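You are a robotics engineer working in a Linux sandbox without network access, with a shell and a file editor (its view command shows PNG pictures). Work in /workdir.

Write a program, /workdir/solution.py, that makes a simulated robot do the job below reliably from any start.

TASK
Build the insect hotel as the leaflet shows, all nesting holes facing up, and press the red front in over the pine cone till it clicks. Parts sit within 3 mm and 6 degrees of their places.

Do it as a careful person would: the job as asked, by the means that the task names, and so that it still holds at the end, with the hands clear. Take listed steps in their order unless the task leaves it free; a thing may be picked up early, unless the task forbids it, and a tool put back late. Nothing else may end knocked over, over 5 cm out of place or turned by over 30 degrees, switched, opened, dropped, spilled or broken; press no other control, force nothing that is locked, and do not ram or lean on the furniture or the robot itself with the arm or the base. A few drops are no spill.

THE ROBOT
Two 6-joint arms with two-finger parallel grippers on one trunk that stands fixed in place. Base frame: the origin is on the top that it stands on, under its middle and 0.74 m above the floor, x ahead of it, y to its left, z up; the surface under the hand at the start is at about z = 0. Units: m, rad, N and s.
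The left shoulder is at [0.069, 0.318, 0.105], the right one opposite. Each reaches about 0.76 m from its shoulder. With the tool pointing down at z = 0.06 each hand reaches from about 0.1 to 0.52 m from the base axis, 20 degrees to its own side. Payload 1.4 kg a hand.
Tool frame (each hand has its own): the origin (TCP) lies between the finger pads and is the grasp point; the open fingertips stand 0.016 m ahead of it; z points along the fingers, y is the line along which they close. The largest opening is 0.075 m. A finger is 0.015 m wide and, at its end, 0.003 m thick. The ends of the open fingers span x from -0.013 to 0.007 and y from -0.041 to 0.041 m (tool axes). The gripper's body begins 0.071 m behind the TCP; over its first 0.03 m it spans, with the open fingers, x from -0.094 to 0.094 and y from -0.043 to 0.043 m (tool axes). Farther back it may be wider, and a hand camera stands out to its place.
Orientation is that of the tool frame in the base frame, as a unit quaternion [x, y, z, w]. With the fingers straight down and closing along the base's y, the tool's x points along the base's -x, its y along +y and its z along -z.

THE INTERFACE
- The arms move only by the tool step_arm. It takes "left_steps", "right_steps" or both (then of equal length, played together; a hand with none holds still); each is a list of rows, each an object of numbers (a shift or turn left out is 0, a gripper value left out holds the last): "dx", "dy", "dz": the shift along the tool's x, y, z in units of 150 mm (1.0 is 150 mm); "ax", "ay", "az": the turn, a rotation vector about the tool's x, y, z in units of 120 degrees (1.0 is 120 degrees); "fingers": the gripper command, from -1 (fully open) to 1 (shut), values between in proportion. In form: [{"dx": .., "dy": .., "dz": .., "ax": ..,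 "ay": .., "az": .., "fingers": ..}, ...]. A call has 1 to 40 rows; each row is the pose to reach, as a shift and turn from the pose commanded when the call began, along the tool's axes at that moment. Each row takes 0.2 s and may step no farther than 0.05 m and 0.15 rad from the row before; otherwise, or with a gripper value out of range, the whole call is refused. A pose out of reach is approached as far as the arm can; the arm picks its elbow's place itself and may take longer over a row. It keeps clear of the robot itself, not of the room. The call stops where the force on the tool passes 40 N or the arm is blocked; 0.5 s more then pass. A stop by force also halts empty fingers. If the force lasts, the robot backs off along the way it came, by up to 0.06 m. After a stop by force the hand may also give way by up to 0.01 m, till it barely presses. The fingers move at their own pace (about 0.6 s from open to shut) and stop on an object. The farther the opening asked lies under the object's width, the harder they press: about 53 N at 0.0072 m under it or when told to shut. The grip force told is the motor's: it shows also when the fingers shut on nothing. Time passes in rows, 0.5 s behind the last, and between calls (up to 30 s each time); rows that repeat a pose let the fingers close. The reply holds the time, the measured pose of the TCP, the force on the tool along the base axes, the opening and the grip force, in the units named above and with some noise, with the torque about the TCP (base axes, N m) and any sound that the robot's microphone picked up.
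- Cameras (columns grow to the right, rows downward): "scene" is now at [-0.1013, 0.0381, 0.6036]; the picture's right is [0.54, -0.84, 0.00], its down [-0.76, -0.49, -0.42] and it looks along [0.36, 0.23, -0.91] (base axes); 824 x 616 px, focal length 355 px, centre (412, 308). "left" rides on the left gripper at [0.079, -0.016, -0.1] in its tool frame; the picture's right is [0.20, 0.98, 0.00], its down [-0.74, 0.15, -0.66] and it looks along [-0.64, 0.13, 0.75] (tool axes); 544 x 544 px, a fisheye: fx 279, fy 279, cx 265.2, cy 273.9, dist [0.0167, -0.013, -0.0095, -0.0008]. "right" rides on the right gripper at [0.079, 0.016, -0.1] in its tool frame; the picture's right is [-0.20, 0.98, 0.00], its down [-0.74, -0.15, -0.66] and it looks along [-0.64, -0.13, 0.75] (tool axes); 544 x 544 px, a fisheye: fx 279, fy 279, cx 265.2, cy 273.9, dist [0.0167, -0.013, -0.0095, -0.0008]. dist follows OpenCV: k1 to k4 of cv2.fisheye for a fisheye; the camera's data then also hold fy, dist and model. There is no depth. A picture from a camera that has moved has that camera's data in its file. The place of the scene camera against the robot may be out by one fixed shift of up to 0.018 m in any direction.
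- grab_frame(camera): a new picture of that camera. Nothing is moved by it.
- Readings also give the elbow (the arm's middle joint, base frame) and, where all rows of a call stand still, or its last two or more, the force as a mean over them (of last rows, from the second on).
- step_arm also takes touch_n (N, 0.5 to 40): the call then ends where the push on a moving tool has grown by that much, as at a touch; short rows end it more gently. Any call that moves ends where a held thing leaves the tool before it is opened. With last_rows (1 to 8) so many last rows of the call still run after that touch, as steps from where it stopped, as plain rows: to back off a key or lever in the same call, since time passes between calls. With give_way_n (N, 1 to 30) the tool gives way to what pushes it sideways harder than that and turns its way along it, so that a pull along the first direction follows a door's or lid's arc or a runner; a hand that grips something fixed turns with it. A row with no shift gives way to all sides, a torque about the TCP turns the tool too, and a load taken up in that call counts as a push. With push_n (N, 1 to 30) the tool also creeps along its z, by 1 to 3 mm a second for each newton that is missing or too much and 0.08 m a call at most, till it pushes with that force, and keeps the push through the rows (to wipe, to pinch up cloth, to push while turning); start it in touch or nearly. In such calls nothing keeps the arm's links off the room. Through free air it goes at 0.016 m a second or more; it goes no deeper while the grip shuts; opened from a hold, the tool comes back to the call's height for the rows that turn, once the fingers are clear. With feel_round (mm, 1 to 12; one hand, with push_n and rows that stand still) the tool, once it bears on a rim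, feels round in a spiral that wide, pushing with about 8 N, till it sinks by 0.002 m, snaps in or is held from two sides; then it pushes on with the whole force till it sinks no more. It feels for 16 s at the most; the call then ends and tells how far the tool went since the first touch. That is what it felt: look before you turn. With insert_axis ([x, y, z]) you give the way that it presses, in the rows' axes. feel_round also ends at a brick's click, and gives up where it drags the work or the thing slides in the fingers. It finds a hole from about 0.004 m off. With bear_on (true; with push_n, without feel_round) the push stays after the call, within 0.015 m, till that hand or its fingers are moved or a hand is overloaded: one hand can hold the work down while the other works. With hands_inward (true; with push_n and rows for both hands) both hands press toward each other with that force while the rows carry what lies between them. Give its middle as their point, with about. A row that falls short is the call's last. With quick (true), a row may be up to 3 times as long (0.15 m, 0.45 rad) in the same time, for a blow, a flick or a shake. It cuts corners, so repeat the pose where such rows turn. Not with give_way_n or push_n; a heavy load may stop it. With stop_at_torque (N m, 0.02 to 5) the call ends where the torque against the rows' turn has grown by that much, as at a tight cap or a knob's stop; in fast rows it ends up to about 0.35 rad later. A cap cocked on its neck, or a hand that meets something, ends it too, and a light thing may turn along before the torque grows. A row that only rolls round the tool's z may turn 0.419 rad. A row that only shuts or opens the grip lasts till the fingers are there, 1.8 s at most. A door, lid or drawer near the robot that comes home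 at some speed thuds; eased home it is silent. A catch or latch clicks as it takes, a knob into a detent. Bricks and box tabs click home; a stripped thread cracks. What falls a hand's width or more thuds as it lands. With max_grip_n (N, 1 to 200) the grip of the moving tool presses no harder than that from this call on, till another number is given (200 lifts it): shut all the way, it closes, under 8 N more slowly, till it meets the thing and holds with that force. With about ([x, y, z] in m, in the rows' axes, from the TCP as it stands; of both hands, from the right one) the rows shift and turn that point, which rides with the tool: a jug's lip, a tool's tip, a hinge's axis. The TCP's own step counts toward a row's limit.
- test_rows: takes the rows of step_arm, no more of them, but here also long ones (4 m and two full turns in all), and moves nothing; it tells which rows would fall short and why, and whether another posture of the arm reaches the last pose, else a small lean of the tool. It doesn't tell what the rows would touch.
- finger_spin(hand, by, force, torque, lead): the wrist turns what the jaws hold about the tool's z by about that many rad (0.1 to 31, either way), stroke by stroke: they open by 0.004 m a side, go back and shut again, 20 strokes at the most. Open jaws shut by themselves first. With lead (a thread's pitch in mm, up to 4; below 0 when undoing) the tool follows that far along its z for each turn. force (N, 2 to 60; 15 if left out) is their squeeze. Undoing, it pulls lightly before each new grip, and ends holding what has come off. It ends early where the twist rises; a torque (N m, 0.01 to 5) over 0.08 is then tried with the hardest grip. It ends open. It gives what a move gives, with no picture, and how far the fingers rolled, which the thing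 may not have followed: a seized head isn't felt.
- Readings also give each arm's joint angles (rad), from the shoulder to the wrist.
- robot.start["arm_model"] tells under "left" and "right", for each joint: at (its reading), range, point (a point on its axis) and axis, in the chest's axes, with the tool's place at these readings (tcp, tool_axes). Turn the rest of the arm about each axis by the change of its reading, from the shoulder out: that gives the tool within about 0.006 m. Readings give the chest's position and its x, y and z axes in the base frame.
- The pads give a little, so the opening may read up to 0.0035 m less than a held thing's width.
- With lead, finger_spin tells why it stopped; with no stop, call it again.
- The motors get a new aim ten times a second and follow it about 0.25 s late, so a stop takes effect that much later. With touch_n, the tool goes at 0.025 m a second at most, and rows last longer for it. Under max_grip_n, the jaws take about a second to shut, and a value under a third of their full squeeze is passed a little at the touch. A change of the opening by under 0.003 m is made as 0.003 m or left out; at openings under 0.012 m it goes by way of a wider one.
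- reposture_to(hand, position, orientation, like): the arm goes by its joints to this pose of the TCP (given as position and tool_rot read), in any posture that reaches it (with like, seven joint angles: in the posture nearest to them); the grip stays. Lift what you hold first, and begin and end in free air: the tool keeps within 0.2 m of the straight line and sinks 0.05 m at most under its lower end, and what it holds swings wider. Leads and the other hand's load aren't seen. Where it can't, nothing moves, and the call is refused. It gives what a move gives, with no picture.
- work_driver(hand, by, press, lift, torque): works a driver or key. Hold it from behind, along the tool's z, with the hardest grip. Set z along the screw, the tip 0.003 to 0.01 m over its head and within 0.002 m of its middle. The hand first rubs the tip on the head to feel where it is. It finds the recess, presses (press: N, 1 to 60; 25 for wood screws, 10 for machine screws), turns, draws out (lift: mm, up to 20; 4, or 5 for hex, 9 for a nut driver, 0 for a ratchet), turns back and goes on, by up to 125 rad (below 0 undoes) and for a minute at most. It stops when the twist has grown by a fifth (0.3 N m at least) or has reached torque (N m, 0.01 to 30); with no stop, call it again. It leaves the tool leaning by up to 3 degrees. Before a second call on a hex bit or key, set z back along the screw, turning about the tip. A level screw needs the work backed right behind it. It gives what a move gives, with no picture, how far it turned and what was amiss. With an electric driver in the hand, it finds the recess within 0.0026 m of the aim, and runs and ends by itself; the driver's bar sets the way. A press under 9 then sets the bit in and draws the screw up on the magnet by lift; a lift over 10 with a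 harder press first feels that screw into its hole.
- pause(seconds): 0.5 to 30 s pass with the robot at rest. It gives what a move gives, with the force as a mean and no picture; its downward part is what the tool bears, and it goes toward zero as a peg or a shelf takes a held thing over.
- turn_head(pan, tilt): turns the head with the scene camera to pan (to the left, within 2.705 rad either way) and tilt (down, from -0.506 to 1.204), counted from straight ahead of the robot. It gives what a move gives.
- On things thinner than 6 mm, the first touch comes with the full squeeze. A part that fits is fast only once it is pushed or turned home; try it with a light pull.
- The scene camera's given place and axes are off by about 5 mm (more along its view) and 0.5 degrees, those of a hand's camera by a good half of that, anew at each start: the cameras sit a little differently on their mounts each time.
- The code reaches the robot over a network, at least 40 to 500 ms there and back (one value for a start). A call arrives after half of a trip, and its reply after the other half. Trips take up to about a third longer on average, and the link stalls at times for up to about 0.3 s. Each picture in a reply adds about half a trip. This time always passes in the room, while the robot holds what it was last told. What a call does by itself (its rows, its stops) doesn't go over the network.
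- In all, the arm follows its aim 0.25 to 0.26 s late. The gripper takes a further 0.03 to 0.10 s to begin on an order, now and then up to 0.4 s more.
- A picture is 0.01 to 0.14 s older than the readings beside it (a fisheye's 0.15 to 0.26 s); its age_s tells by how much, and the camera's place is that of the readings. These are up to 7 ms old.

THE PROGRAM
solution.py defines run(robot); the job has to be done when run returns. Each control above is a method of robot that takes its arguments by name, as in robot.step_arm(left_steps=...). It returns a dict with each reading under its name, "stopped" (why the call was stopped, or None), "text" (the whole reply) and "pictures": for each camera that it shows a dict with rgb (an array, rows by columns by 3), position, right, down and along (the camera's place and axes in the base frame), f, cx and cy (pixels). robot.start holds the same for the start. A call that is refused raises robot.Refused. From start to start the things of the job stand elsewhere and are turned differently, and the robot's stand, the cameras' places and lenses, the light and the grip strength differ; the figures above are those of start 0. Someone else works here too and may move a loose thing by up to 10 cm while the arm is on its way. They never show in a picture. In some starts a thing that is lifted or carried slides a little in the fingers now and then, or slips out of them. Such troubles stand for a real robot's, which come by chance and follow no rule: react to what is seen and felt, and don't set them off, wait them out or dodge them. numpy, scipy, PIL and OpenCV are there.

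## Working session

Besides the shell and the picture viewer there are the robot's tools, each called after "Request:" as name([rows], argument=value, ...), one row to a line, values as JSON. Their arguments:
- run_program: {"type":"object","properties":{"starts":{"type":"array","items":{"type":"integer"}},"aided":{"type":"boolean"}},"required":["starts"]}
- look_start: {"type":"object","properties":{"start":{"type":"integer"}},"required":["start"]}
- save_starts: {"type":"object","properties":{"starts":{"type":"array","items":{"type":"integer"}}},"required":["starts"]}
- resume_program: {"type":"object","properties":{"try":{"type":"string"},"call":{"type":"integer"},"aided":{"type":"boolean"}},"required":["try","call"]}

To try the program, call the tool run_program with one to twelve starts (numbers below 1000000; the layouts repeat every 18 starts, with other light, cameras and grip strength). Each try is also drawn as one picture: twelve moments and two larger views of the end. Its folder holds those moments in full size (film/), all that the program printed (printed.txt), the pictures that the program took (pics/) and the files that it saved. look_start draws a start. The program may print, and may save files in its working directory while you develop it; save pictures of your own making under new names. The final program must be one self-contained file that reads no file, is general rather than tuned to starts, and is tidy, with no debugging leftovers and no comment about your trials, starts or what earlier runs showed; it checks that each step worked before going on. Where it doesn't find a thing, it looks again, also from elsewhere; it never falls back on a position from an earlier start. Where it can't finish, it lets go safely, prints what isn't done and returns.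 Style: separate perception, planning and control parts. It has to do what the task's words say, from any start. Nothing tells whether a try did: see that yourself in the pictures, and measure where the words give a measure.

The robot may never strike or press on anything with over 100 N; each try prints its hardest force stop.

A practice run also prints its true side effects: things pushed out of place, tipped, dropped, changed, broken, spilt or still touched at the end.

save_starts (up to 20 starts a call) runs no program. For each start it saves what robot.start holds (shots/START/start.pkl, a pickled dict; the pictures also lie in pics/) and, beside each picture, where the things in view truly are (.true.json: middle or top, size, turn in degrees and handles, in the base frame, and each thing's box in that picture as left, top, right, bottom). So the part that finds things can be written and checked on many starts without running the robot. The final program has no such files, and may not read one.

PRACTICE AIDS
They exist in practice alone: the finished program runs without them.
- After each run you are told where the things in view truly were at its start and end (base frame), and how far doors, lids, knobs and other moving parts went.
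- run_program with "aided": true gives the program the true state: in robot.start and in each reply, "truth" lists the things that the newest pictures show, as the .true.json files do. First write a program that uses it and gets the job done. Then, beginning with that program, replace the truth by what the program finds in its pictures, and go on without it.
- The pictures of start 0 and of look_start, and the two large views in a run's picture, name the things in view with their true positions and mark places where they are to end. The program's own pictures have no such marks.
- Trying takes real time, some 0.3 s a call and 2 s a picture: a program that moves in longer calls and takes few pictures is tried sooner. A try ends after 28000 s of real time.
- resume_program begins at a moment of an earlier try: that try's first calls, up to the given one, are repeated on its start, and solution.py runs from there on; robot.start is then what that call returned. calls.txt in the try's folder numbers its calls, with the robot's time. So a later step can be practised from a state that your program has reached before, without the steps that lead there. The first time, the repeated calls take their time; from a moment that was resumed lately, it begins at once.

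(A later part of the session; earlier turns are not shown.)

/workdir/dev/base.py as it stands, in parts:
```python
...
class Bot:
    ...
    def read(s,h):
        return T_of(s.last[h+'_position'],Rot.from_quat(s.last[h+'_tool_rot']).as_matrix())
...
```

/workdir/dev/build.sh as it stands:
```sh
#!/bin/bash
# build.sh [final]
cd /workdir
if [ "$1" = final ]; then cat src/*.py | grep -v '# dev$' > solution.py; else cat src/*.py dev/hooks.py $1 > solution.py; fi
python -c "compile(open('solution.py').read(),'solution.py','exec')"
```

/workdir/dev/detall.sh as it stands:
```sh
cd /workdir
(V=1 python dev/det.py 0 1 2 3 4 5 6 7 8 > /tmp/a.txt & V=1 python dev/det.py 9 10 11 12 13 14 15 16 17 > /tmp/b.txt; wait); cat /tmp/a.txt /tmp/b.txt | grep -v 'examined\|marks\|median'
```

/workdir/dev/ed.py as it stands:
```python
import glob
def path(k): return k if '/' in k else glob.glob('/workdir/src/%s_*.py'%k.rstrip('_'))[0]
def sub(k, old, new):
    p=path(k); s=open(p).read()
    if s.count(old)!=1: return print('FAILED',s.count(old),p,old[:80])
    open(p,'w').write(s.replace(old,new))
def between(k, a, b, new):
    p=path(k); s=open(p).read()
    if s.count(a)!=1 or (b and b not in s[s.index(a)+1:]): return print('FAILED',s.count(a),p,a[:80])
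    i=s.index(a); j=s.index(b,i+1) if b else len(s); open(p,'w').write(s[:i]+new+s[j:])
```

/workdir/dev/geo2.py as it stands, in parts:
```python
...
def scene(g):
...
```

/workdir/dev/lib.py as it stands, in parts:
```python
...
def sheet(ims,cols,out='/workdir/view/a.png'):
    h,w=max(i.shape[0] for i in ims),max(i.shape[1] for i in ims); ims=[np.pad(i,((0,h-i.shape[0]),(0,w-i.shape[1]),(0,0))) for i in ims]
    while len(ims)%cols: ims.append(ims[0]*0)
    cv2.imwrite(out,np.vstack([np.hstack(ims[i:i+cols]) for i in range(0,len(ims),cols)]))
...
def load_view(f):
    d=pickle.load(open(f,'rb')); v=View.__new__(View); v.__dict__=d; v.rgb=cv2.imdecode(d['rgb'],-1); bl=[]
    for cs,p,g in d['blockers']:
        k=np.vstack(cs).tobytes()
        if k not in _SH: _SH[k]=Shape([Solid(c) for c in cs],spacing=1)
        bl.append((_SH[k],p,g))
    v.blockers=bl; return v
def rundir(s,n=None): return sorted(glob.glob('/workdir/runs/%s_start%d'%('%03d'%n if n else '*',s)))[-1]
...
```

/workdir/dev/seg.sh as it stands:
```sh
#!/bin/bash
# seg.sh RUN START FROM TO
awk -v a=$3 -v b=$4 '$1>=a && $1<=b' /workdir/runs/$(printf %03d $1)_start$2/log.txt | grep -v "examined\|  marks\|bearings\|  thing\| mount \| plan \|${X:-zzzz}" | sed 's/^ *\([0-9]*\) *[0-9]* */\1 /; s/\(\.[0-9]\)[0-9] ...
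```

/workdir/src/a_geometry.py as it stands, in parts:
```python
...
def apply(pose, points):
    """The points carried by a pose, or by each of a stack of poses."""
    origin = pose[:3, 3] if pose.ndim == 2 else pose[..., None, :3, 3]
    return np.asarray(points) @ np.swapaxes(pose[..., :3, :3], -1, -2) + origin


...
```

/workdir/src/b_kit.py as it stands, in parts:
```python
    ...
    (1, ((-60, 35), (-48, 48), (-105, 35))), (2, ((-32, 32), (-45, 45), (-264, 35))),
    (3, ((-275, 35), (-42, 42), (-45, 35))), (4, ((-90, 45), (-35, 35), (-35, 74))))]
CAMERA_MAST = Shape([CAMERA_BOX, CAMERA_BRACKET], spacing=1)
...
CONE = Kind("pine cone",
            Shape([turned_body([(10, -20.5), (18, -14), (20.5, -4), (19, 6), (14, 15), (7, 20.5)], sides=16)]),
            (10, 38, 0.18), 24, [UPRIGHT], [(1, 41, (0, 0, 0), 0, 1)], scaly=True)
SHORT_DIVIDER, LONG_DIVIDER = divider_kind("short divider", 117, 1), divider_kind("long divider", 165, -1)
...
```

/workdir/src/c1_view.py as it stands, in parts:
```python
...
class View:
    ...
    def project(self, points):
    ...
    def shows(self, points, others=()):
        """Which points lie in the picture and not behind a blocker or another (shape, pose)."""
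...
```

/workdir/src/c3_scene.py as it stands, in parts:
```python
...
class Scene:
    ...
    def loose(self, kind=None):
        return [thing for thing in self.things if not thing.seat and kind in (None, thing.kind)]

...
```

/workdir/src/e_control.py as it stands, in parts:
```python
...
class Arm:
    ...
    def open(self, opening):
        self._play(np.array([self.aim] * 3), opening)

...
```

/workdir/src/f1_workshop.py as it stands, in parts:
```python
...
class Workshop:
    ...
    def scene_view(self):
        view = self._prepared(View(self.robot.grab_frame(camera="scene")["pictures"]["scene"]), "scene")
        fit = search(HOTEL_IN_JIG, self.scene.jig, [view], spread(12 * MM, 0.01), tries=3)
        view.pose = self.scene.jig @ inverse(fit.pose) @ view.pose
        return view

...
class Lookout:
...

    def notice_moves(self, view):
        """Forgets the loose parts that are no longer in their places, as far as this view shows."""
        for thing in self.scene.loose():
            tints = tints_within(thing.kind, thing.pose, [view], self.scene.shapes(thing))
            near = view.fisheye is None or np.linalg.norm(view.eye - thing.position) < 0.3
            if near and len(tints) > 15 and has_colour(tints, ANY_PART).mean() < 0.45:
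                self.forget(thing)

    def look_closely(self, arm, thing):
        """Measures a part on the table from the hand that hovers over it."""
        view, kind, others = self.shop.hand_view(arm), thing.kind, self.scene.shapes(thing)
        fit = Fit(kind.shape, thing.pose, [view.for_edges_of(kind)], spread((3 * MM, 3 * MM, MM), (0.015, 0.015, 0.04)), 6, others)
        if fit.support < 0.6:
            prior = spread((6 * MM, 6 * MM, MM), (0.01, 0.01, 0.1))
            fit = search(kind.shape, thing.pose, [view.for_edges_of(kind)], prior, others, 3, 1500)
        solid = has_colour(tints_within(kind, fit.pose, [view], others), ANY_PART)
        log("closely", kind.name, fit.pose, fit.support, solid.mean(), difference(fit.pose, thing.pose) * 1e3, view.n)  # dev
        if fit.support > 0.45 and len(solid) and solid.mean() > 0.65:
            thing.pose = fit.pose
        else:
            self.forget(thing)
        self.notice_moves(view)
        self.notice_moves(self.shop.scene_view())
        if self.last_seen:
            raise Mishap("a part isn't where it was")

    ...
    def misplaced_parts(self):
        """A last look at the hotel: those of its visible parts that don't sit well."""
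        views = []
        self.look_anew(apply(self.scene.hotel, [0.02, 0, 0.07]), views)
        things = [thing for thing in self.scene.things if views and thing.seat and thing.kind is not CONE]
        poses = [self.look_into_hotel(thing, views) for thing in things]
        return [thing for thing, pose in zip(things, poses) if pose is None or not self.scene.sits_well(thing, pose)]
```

View /workdir/view/a.png

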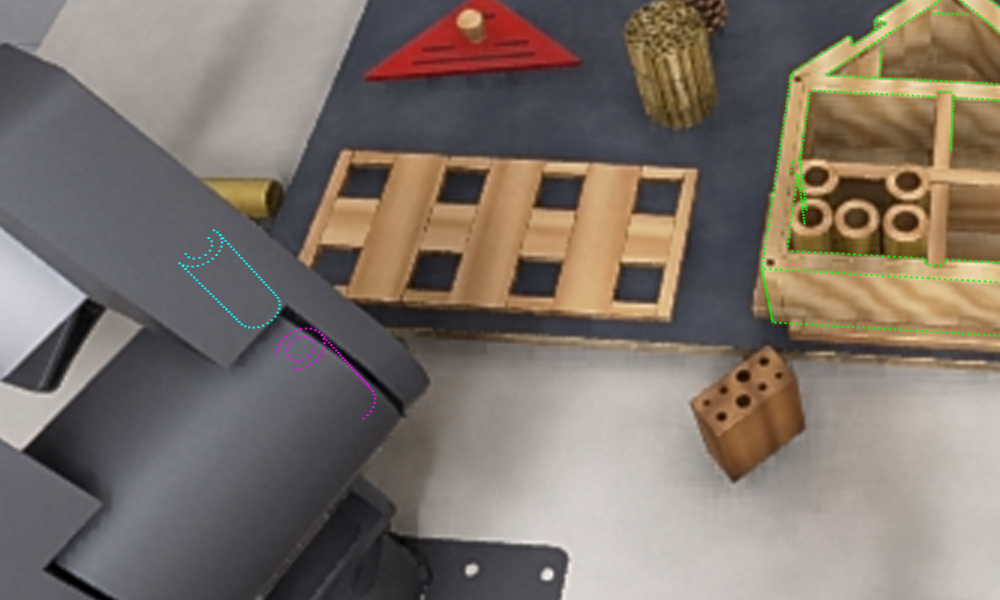

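```bash
cd /workdir && cat > /tmp/v.py <<'EOF'
exec(open('/workdir/dev/lib.py').read())
ims=[]
for s,ns in ((32,[71]),(20,range(20,120)),(34,range(50,150))):
    d=rundir(s,19); k=0
    for n in ns:
        v=load_view(d+'/views/%03d.pkl'%n)
        if v.cam!='scene': continue
        k+=1
        if k not in (1,9,15): continue
        im=np.ascontiguousarray(v.rgb[...,::-1])
        for i,(sh,p,g) in enumerate(v.blockers):
            for so in sh.solids: cv2.polylines(im,[cv2.convexHull(v.project(apply(p,so.corners)).clip(-9000,9000).astype(np.int32))],True,[(0,0,255),(0,255,0),(255,0,0),(0,255,255),(255,0,255),(255,255,0)][i%6],1)
        ims.append(cv2.resize(im,None,fx=.7,fy=.7,interpolation=cv2.INTER_AREA))
sheet(ims[:6],3)
EOF
python /tmp/v.py; sed -n '/^class Kinematics/,/^class Solid/p' src/a_geometry.py | head -60
```

```text
class Kinematics:
    """One arm. Its six angles are zero with the upper arm upright, the forearm level and the tool down."""

    SHOULDER, UPPER_ARM, FOREARM, WRIST = 0.02, 0.264, (0.245, 0.06), 0.074
    TOOL = np.array([0.044, 0.0, 0.1663])
    AXES = [(2, 1), (1, 1), (1, 1), (1, 1), (0, -1), (2, -1)]
    JOINTS = [0, 1, 3, 4, 5, 6]

    def __init__(self, hand, start):
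        model = start["arm_model"][hand]
        self.base = np.add(start["chest position"], [*model["point"][0][:2], model["point"][1][2]])
        mirror = np.sign(model["axis"][0][2])
        signs = np.array([mirror, 1, 1, 1, mirror, mirror])
        zero = np.array([0, 0, 1, 1, 1, 0]) * np.pi / 2
        self.limits = np.sort((np.array(model["range"])[self.JOINTS].T - zero) * signs, axis=0)
        self.links = np.array([make_pose(self.base), shift(self.SHOULDER), shift(z=self.UPPER_ARM),
                               shift(self.FOREARM[0], 0, self.FOREARM[1]), shift(z=-self.WRIST), shift(),
                               turn(1, np.pi) @ make_pose(self.TOOL)])

    def frames(self, angles, links=None):
        """The frames in which the six joints turn, then the tool's, for one posture or a stack of them."""
        links = self.links if links is None else links
        frames = [links[0] + np.zeros((*angles.shape[:-1], 4, 4))]
        for joint, (axis, sign) in enumerate(self.AXES):
            frames.append(frames[-1] @ turn(axis, sign * angles[..., joint]) @ links[joint + 1])
        return np.stack(frames, axis=-3)

    def tool(self, angles):
        return self.frames(angles)[..., -1, :, :]

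    def axes(self, frames):
        return np.stack([sign * frames[..., joint, :3, axis] for joint, (axis, sign) in enumerate(self.AXES)], axis=-2)

    def torques(self, angles, point, force):
        """The joint torques with which the arm exerts this force at this point."""
        frames = self.frames(angles)
        return np.sum(np.cross(point - frames[:6, :3, 3], force) * self.axes(frames), axis=-1)

    def angles(self, tool):
        """The angles for a tool pose or a stack of them; NaN beyond the arm's length."""
        rotation = tool[..., :3, :3]
        wrist = tool[..., :3, 3] - rotation @ self.TOOL - self.base
        swing = np.arctan2(wrist[..., 1], wrist[..., 0])
        cos, sin = np.cos(swing)[..., None], np.sin(swing)[..., None]
        rotation = rotation * [-1, 1, -1]
        outward = cos * rotation[..., 0, :] + sin * rotation[..., 1, :]
        across = cos * rotation[..., 1, :] - sin * rotation[..., 0, :]
        pitch = np.arctan2(outward[..., 2], rotation[..., 2, 2])
        lean = np.arcsin(np.clip(across[..., 2], -1, 1))
        roll = -np.arctan2(across[..., 0], across[..., 1])
        x = np.hypot(wrist[..., 0], wrist[..., 1]) - self.SHOULDER + self.WRIST * np.sin(pitch)
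        z = wrist[..., 2] + self.WRIST * np.cos(pitch)
        upper, fore = self.UPPER_ARM, np.hypot(*self.FOREARM)
        with np.errstate(invalid="ignore"):
            bend = np.arccos((x * x + z * z - upper ** 2 - fore ** 2) / (2 * upper * fore))
        shoulder = np.arctan2(x, z) - np.arctan2(fore * np.sin(bend), upper + fore * np.cos(bend))
        elbow = bend - np.arctan2(*self.FOREARM)
        return np.stack([swing, shoulder, elbow, pitch - shoulder - elbow, lean, roll], axis=-1)

    def margin(self, angles):
```

View /workdir/view/a.png

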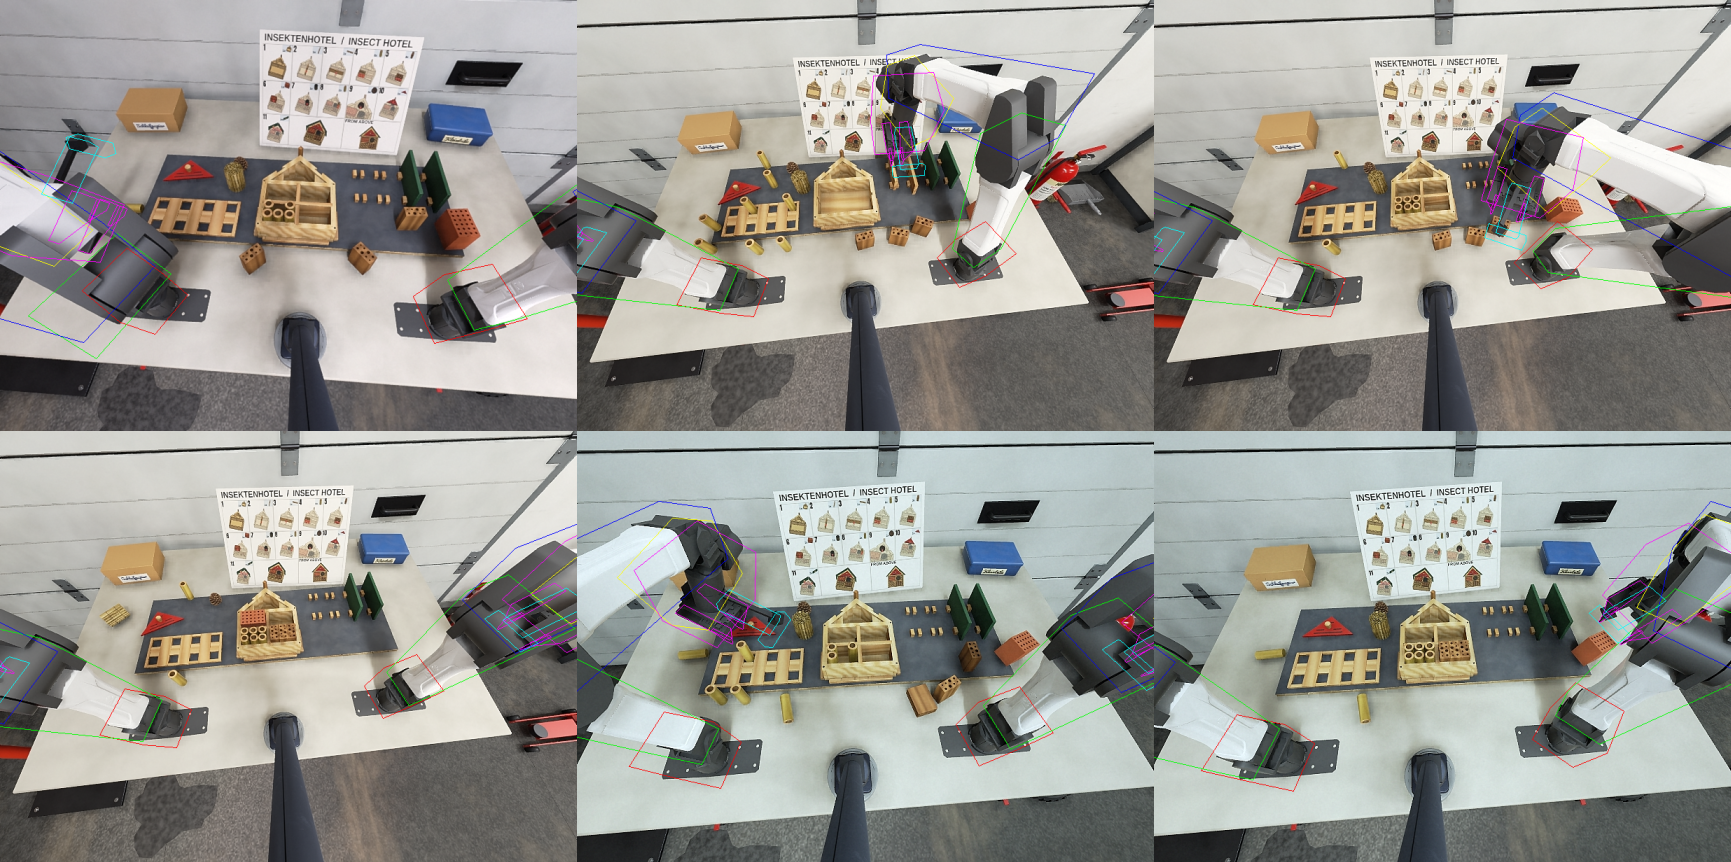

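```bash
cd /workdir && python - <<'EOF'
exec(open('/workdir/dev/ed.py').read())
sub('b','''(3, ((-275, 35), (-42, 42), (-45, 35))), (4,''','''(3, ((-285, -150), (-56, 56), (-100, 35))), (3, ((-275, 35), (-42, 42), (-45, 35))),
    (4,''')
sub('f1','''    def notice_moves(self, view):
        """Forgets the loose parts that are no longer in their places, as far as this view shows."""
        for thing in self.scene.loose():
''','''    def notice_moves(self, view, seen):
        """Forgets the loose parts that are no longer in their places, as far as this view shows."""
        for thing in [thing for thing in self.scene.loose() if thing is not seen]:
''')
sub('f1','''        self.notice_moves(view)
        self.notice_moves(self.shop.scene_view())''','''        self.notice_moves(view, thing)
        self.notice_moves(self.shop.scene_view(), thing)''')
EOF
cat src/d1_room.py src/c4_finder.py
```

```text
# =============================================================================
# Planning
# =============================================================================

class Mishap(Exception):
    """A step can't be done or didn't work."""


class Obstacles:
    """Height maps of all that stands on the table, each grown sideways by one of RADII (millimetres)."""

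    RADII = (1, 4, 9, 14, 45)
    CORNER, SIZE = np.array([-450, -1000]), np.array([1400, 2000])

    def __init__(self, bodies):
        outlines = []
        for corners in bodies:
            cells = (corners[:, :2] / MM - self.CORNER).round().astype(np.int32)
            outlines.append((int(np.ceil(corners[:, 2].max() / MM - 0.2)), cv2.convexHull(cells)))
        self.maps = [np.zeros(self.SIZE[::-1], np.int16) for _ in self.RADII]
        for height, outline in sorted(outlines, key=lambda item: item[0]):
            for heights, radius in zip(self.maps, self.RADII):
                cv2.fillConvexPoly(heights, outline, height)
                cv2.polylines(heights, [outline], True, height, 2 * radius)

    def height(self, points, level):
        cells = np.clip((points[..., :2] / MM - self.CORNER + 0.5).astype(np.int32), 0, self.SIZE - 1)
        return self.maps[level][cells[..., 1], cells[..., 0]] * MM

    def headroom(self, points, level):
        """How far each row of points can sink before it comes within that level's radius of something."""
        return (points[..., 2] - self.height(points, level)).min(axis=-1) - self.RADII[level] * MM


def surface_points(solids, spacing):
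    """The solids' corners and further points all over them."""
    shares = np.array([(i, j, 16 - i - j) for i in range(17) for j in range(17 - i)]) / 16
    points = np.vstack([solid.corners for solid in solids]
                       + [shares @ solid.corners[face] for solid in solids for face in solid.hull.simplices])
    return points[np.unique((points / spacing).round(), axis=0, return_index=True)[1]]


FINGER_PROBES = [surface_points(finger_solids(20 * MM, FINGER_BULK[:2]), 5 * MM),
                 surface_points(finger_solids(20 * MM, FINGER_BULK[1:]), 13 * MM)]
BODY_PROBES = surface_points([PALM, CAMERA_BOX, CAMERA_BRACKET], 25 * MM)
HAND_PROBES = surface_points([PALM, CAMERA_BOX, CAMERA_BRACKET, *FINGER_RAIL.solids], 25 * MM)
OWN_PROBES = MM * np.array([(7, y, z) for z in (16, -20, -56, -80, -100) for y in (-43, 0, 43)]
                           + [(x, y, z) for x in (-30, -65) for z in (-25, -56, -100) for y in (-43, 43)]
                           + [(-92, y, -56) for y in (-25, 25)])


def distance_from_box(points, low, high):
    return np.linalg.norm(points - np.clip(points, MM * np.array(low), MM * np.array(high)), axis=-1)


def leeway(arm, postures):
    """As the joints' margin, but also small where the hand or its camera comes near the arm's own upper link or foot."""
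    frames = arm.kinematics.frames(np.nan_to_num(postures))
    points = apply(frames[..., -1, :, :], np.vstack([OWN_PROBES, arm.model.mount[:3, 3] + [10 * MM, 0, 0]]))
    from_link = distance_from_box(apply(inverse(frames[..., 2, :, :]), points), (0, -12, -264), (0, 12, 0)) - 44 * MM
    from_link[..., -1] -= 10 * MM
    points = points - np.append(arm.kinematics.base[:2], 0)
    from_foot = np.minimum(distance_from_box(points, (-36, -100, 0), (36, 100, 60)) - 10 * MM,
                           distance_from_box(points, (0, 0, 0), (0, 0, 140)) - 58 * MM)
    return np.minimum(arm.kinematics.margin(postures), np.minimum(from_link, from_foot).min(axis=-1) / 0.15)


def headroom(frames, openings, obstacles, generous=False):
    """For a stack of postures, how far the arm could sink before it comes too near to an obstacle."""
    tools, joints = frames[:, -1], frames[..., :3, 3]
    links = [joints[:, a] + share * (joints[:, b] - joints[:, a]) for a, b in ((1, 2), (2, 3), (3, 4))
             for share in (0.5, 0.75, 1)][2:]
    links += [joints[:, 4] + 55 * MM * side * frames[:, 4, :3, 0] for side in SIDES]
    rooms = [obstacles.headroom(np.stack(links, axis=1), 4),
             obstacles.headroom(apply(tools, HAND_PROBES if generous else BODY_PROBES), 2 + generous)]
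    outward = tools[:, None, :3, 1] * np.reshape(openings / 2 - 10 * MM, (-1, 1, 1))
    for level, probes in enumerate(FINGER_PROBES):
        rooms.append(obstacles.headroom(apply(tools, probes) + np.sign(probes[:, 1:2]) * outward, level + generous))
    return np.min(rooms, axis=0)


class Router:
    """Finds a way through free air for one arm, with what it holds, as a list of postures."""

    TIGHT, ROOMY, HIGH = 1, 2, 3

    def __init__(self, arm, obstacles):
        self.arm, self.obstacles = arm, obstacles
        self.load = arm.held and apply(arm.grip, surface_points(arm.held.kind.shape.solids, 10 * MM))

    def route(self, start, goal):
        """The shortest way that clears whatever part may stand on the table, or else a roomy one, or any."""
        firsts, lasts = ([end] + [via for via in self._raised(end) if self._grade(end, via, [end]) > 0][:4]
                         for end in (start, goal))
        detours = np.random.default_rng(0).uniform(np.minimum(start, goal) - [0.3, 0.6, 0.4, 0.2, 0.2, 0.3],
                                                   np.maximum(start, goal) + [0.3, 0.0, 0.1, 0.2, 0.2, 0.3], (200, 6))
        detours = detours[leeway(self.arm, detours) > 0.1]
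        detours = detours[self._headroom(self.arm.model.frames(detours), True) > 30 * MM][:20]
        grade = functools.lru_cache(None)(lambda first, second: self._grade(np.array(first), np.array(second), [start, goal]))
        for wanted, middles in ((self.HIGH, [[]]), (self.ROOMY, [[]]), (self.ROOMY, detours[:, None]),
                                (self.TIGHT, [[], *detours[:, None]])):
            ways = [list(dict.fromkeys(map(tuple, [start, first, *middle, last, goal])))
                    for first, middle, last in itertools.product(firsts, middles, lasts)]
            for way in sorted(ways, key=lambda way: np.abs(np.diff(way, axis=0)).max(axis=1).sum() + 0.05 * len(way)):
                if all(grade(*stretch) >= wanted for stretch in zip(way, way[1:])):
                    return np.array(way[1:] or way)
        raise Mishap("no free way for the arm")

    def _raised(self, posture):
        """Postures that have the tool higher up than this one."""
        tool, across = self.arm.model.tool(posture), np.array([np.sin(posture[0]), -np.cos(posture[0]), 0])
        vias = []
        for height in (0.05, 0.11, 0.17):
            options = self.arm.model.angles(nudged(tool, [[0, 0, height, *(lean * across)] for lean in np.arange(0, 0.8, 0.1)]))
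            vias += list(options[leeway(self.arm, options) > 0.04][:1])
        vias += [posture - change for change in ([0, 0.3, 0, 0, 0, 0], [0, 0.2, 0.3, -0.3, 0, 0], [0, 0.3, 0.4, 0, 0, 0])]
        return [via for via in vias if leeway(self.arm, via) > 0.02]

    def _headroom(self, frames, generous):
        room = headroom(frames, self.arm.opening, self.obstacles, generous)
        if self.load is not None:
            room = np.minimum(room, self.obstacles.headroom(apply(frames[:, -1], self.load), 3 if generous else 1))
        return room

    def _grade(self, first, second, ends):
        """How free a stretch is, or zero. Near the ends of the way it may be as tight as they are."""
        frames = self.arm.model.frames(np.linspace(first, second, 3 + int(np.abs(second - first).max() / 0.03)))
        ends = self.arm.model.frames(np.array(ends))
        if self._headroom(frames, False).min() < min(2 * MM, self._headroom(ends, False).min() - 0.5 * MM):
            return 0
        distance, angle = np.transpose([gap(frames[:, -1], end[-1]) for end in ends], (1, 0, 2))
        frames = frames[(distance + 0.05 * angle).min(axis=0) > 85 * MM]
        if self._headroom(frames, True).min(initial=1) < 8 * MM:
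            return self.TIGHT
        lowest = apply(frames[:, -1], FINGERTIPS if self.load is None else self.load)[..., 2].min(initial=1)
        return self.HIGH if lowest > 88 * MM else self.ROOMY


AHEAD, BESIDE_THE_FINGERS = [(-0.2, 0, 1)], [(-0.45, 0.6, 0.68), (-0.45, -0.6, 0.68)]


def viewpoints(arm, point, distances, obstacles, sights=AHEAD):
    """Free postures from which the hand's camera sees the point along one of the sights, and the camera's places."""
    random = np.random.default_rng(0)
    cameras = np.tile(np.eye(4), (12000 * len(sights), 1, 1))
    cameras[:, :3, :3] = Rotation.random(len(cameras), random_state=0).as_matrix()
    in_camera = np.repeat(unit(np.array(sights)) @ arm.model.mount[:3, :3], 12000, axis=0)
    sight = np.sum(cameras[:, :3, :3] * in_camera[:, None], axis=2)
    cameras[:, :3, 3] = point - sight * random.uniform(*distances, (len(cameras), 1))
    postures = arm.model.angles(cameras[sight[:, 2] < -0.35] @ inverse(arm.model.mount), 1)
    postures = postures[(leeway(arm, postures) > 0.12) & (np.abs(postures[:, 4]) < 1.0)]
    frames = arm.model.frames(postures)
    free = headroom(frames, arm.opening, obstacles, True) > 25 * MM
    free &= apply(frames[:, -1], np.vstack([BODY_PROBES, PINCH[:3, 3]]))[..., 2].min(axis=1, initial=1) > 125 * MM
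    return postures[free], (frames[free, -1] @ arm.model.mount)[:, :3, 3]


def best_views(views, shape, pose, others, count=4):
    """The views that show a shape best, from different sides."""
    points = apply(pose, shape.points[::1 + len(shape.points) // 20])
    sights = np.array([view.eye for view in views]) - pose[:3, 3]
    merits = np.array([view.shows(points, others).mean() ** 2 * view.focal[0] for view in views])
    merits *= (0.5 + unit(sights)[:, 2]) / np.linalg.norm(sights, axis=1)
    chosen = []
    while len(chosen) < count and merits.max() > 40:
        chosen.append(views[merits.argmax()])
        merits *= np.minimum(1, np.linalg.norm(unit(sights) - unit(sights[merits.argmax()]), axis=1) / 0.7)
    return chosen


def tints_within(kind, pose, views, others):
    """The tints that the views show where a part in this pose would be."""
    points = apply(pose, kind.inside)
    return np.vstack([view.tints(points[view.shows(points, others)]) for view in views])


def shows_marks(kind, pose, views, others):
    """Whether the holes or the key are where this pose has them: 1 or more if surely so, -1 or less if surely not."""
    clear = []
    for view in views:
        sight = apply(inverse(pose), view.eye) - kind.marks[0].mean(axis=0)
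        slant = unit(sight) @ kind.marked_face
        clearness = slant * view.focal[0] / np.linalg.norm(sight) * MM
        if slant > 0.4 and clearness > 0.5 and view.shows(apply(pose, kind.marks[0]), others).mean() > 0.45:
            clear.append((clearness, view))
    verdict = 0.0
    for clearness, view in sorted(clear, key=lambda item: -item[0])[:3]:
        fit = Fit(kind.shape, pose, [view], spread(3 * MM, 0.02), 6, others)
        dark, light = (view.colours(points[view.shows(points, others)])
                       for points in (apply(fit.pose, marks) for marks in kind.marks))
        if fit.support > 0.45 and len(dark) > 1 and len(light) > 2:
            contrast = 1 - np.median(dark[:, 0]) / max(light[:, 0].min(), 1e-3)
            is_plain = contrast < 0.15 and has_colour(tints_of(light), kind.colour).mean() > 0.5
            log("    marks", kind.name, pose, clearness, contrast, is_plain)  # dev
            verdict += clearness * (2 if contrast > 0.3 else -min(clearness, 1) * is_plain)
    return verdict


def right_way_round(verdicts, lead=1.0):
    """Which of a part's lookalike poses these verdicts on its marks single out, or None."""
    second, best = np.argsort(verdicts)[-2:]
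    return best if verdicts[best] >= 1 or verdicts[second] <= -lead < verdicts[best] else None


class Finder:
    """Finds parts in a set of views: colours that agree from all sides propose places, edges confirm them."""

    CORNER, CELL, CELLS = np.array([-0.27, -0.62, 0.004]), np.array([0.007, 0.007, 0.012]), (80, 178, 8)
    RESTING, LEANING = spread((7 * MM, 7 * MM, 0.3 * MM), (0.005, 0.005, 0.1)), spread(6 * MM, 0.17)

    def __init__(self, scene, views):
        self.scene, self.views = scene, views
        self.points = apply(scene.jig, self.CORNER + self.CELL * np.indices(self.CELLS).reshape(3, -1).T)
        self.samples = []
        for view in views:
            cells = np.flatnonzero(np.linalg.norm(self.points - view.eye, axis=1) < (2 if view.fisheye is None else 0.42))
            cells = cells[view.shows(self.points[cells], [(HOTEL_BULK, scene.hotel)])]
            x, y, z = unit(view.eye - self.points[cells]).T
            sides = np.where(z > 0.9, 6, np.round(np.arctan2(y, x) * 3 / np.pi) % 6).astype(np.uint8)
            self.samples.append((sides, cells.astype(np.int32), view.tints(self.points[cells]).astype(np.float16)))

    def _agreement(self, colour):
        """For each cell of the room, the share of the sides from which it shows this colour."""
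        seen, matched = np.zeros((2, 7, len(self.points)), np.float32)
        for sides, cells, tints in self.samples:
            seen[sides, cells] += 1
            matched[sides, cells] += likeness(tints.astype(np.float32), colour)
        agreement = (matched / seen.clip(1)).sum(axis=0) / ((seen > 0).sum(axis=0) + 0.3)
        likely = np.flatnonzero(agreement > 0.3)
        agreement[likely[self.scene.occupied(self.points[likely], -2 * MM)]] = 0.2
        return agreement.reshape(self.CELLS)

    def _proposals(self, kind):
        """Poses at rest in which the part would fill cells of its colour, the best first."""
        agreement = self._agreement(kind.colour)

        def at(points):
            cells = (apply(inverse(self.scene.jig), points) - self.CORNER) / self.CELL
            return ndimage.map_coordinates(agreement, np.moveaxis(cells, -1, 0), order=1, mode="nearest")

        poses, scores = [], []
        around = apply(turn(2, np.arange(4) * np.pi / 2), [[kind.shape.radius / 5, 0, 0]])[:, 0]
        for rest in kind.rests:
            places = self.points[::self.CELLS[2]].copy()
            places[:, 2] = self.scene.ground(places) - apply(rest, kind.shape.corners)[:, 2].min()
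            places = places[at(places[:, None] + around).max(axis=1) > 0.47]
            for yaw in np.arange(0, kind.period(rest), min(15 * DEG, 7 * MM / kind.shape.radius)):
                poses.append(nudged(turn(2, yaw) @ rest, np.hstack([places, 0 * places])))
                scores.append(at(apply(poses[-1], kind.inside)).mean(axis=1))
        poses, scores = np.concatenate(poses), np.concatenate(scores)
        return poses[np.argsort(-scores)[:np.count_nonzero(scores > 0.42)]]

    def _examine(self, kind, poses):
        """The best fit that starts from any of these neighbouring proposals, and its merit."""
        others = self.scene.shapes()
        views = best_views(self.views, kind.shape, poses[0], others)
        if not views:
            return poses[0], 0.0
        edged = [view.for_edges_of(kind) for view in views]
        fits = []
        while len(poses) and len(fits) < 4:
            fits.append(search(kind.shape, poses[0], edged, self.RESTING, others, tries=1, samples=500))
            poses = poses[kind.mismatch(poses, poses[0]) > 16 * MM]
        fit = max(fits, key=lambda fit: fit.support)
        uneven = np.ptp(self.scene.ground(apply(fit.pose, 1.3 * kind.shape.corners))) > 0
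        if not kind.scaly and (fit.support < 0.75 if uneven else 0.35 < fit.support < 0.5):
            fits = [Fit(kind.shape, fit.pose, edged, self.LEANING, 12, others) for fit in fits]
            fits.append(search(kind.shape, max(fits, key=lambda fit: fit.support).pose, edged, self.LEANING, others, 2, 3000))
            fit = max([fit] + fits, key=lambda other: other.support + 0.06 * (other is fit))
        purity = likeness(tints_within(kind, fit.pose, views, others), kind.colour)
        solid = has_colour(tints_within(kind, fit.pose, self.views, others), ANY_PART)
        if not len(purity):
            return fit.pose, 0.0
        log("  examined", kind.name, fit.pose, fit.support, purity.mean(), solid.mean())  # dev
        merit = fit.support * min(1.0, purity.mean() / 0.65) * min(1.0, solid.mean() / 0.9)
        return fit.pose, merit * (1.0 if len(views) > 1 else 0.48)

    def _accept(self, kind, pose):
        """Takes a part into the scene, unless something else is known to be in its place."""
        if self.scene.missing(kind) and self.scene.occupied(apply(pose, kind.inside), 1 * MM).mean() < 0.1:
            self.scene.things.append(Thing(kind, pose))

    def find(self, kind):
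        """Adds to the scene what it finds of the missing parts of this kind. Returns places that deserve a closer look."""
        poses, doubtful = self._proposals(kind), []
        for _ in range(2 * self.scene.missing(kind) + 8):
            if not len(poses) or not self.scene.missing(kind):
                break
            near = np.linalg.norm(poses[:, :2, 3] - poses[0, :2, 3], axis=1) < 20 * MM
            pose, merit = self._examine(kind, poses[near])
            poses = poses[~near]
            if merit > 0.48:
                inside = kind.shape.distance(apply(inverse(pose) @ poses, kind.inside[:12])) < 4 * MM
                poses = poses[~inside.any(axis=1)]
            if merit > 0.6:
                self._accept(kind, pose)
            elif merit > 0.25:
                doubtful.append((merit, pose))
        doubtful.sort(key=lambda item: -item[0])
        for merit, pose in doubtful:
            if merit > 0.48:
                self._accept(kind, pose)
        return [pose[:3, 3] for merit, pose in doubtful if merit <= 0.48 and self.scene.missing(kind)]
```

```bash
cd /workdir && python - <<'EOF'
exec(open('/workdir/dev/ed.py').read())
sub('f1','''        things = [thing for thing in self.scene.things if views and thing.seat and thing.kind is not CONE]''','''        hidden = (CONE, SHORT_DIVIDER, LONG_DIVIDER)
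        things = [thing for thing in self.scene.things if views and thing.seat and thing.kind not in hidden]''')
EOF
dev/seg.sh 19 32 566 575 | cut -c1-200; timeout 570 dev/detall.sh | cut -c1-150
```

```text
566 closely bamboo tube <175.7 331.5 31.8 yaw11.9 lean-0.3,-0.4> 0.817 1 [0.1 2.0 -2.9 -0.1 2.5 8.0] 178
572 ! right 7 right hand out of reach, approached as far as the arm can: row 2 (row 2: the arm would meet the other arm; short by 0.004 m an
572 at grasp [-0.2 -0.4 21.3] T [-0.1 -2.0 2.1] tilt 0
573 ! right 3 right hand out of reach, approached as far as the arm can: row 2 (row 2: the arm would meet the other arm; short by 0.007 m an
573 MISHAP the fingers don't get round the bamboo tube
573 LEG bamboo tube left <299.6 445.9 12.5 yaw156.4 lean-1.6,88.4 LYING> grasp <298.9 475.7 20.4 yaw-88.3 lean0.2,-19.9 DOWN> to None
timeout: failed to run command ‘dev/detall.sh’: Permission denied
```

```bash
cd /workdir && python - <<'EOF'
exec(open('/workdir/dev/ed.py').read())
sub('d1','''    points = points - np.append(arm.kinematics.base[:2], 0)
''','''    points[..., 1] = np.abs(points[..., 1])
    points[..., :2] -= np.abs(arm.kinematics.base[:2])
''')
sub('d1',"comes near the arm's own upper link or foot.","comes near the upper link or an arm's foot.")
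EOF
(timeout 560 python dev/mock.py 2 > /tmp/m.txt 2>&1 & (timeout 250 env V=1 python dev/det.py 11 7 | grep -v 'examined\|marks\|median' | cut -c1-150; timeout 300 python dev/plan.py 0 6 13) ; wait); tail -3 /tmp/m.txt; grep -c . /tmp/mock/m_start2/log.txt; grep "MISHAP\|GIVEN\|Error\|end cpu" /tmp/mock/m_start2/log.txt | head
```

```text
0 22s div:L10 div:L20 tub:L10 tub:L11 tub:L21 tub:L11 tub:L11 tub:L19 blo:L10 blo:L20 blo:L1 bri:L20 bun:L0 tub:L0 tub:L20_L30/60 con:L10 fro:L10 boa:L20 boa:R10>L20
6 33s div:R0 div:R1 tub:R10 tub:R10 tub:R20 tub:R30 tub:L30 tub:L31 blo:R1 blo:R10 blo:R10 bri:R11 bun:R20 tub:R0_R30/60 tub:L0_R20/70 con:R30 fro:L0>R10 boa:R30 boa:R10>R20
13 17s div:L10 div:L10 tub:L11 tub:L11 tub:L11 tub:L11 tub:L11 tub:L12 blo:L0 blo:L10 blo:L0 bri:R1>L0 bun:L0 tub:L21 tub:L10 con:L10 fro:L10 boa:L30 boa:R11>L20
mock 2 calls 450 cpu 107 bad [(10, 3), (11, 4)] mishaps 0 hits 0
523
 450  105 end cpu 107 MB 532
Traceback (most recent call last):
  File "/workdir/dev/det.py", line 5, in <module>
    for th in sc.things: th.turn_right_way_round(V,sc.shapes(th))
                         ~~~~~~~~~~~~~~~~~~~~~~~^^^^^^^^^^^^^^^^^
  File "/workdir/src/c3_scene.py", line 14, in turn_right_way_round
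    verdicts = np.array([shows_marks(self.kind, pose, views, others) for pose in poses])
                         ~~~~~~~~~~~^^^^^^^^^^^^^^^^^^^^^^^^^^^^^^^^
  File "/workdir/src/c4_finder.py", line 26, in shows_marks
    sight = apply(inverse(pose), view.eye) - kind.marks[0].mean(axis=0)
                                             ~~~~~~~~~~^^^
TypeError: 'NoneType' object is not subscriptable
```

```bash
cd /workdir && sed -i 's/for th in sc.things: th.turn_right_way_round/for th in sc.things: th.ends_known or th.turn_right_way_round/' dev/det.py && cp -r src bak/src_run020 && dev/build.sh
```

```text
(no output)
```

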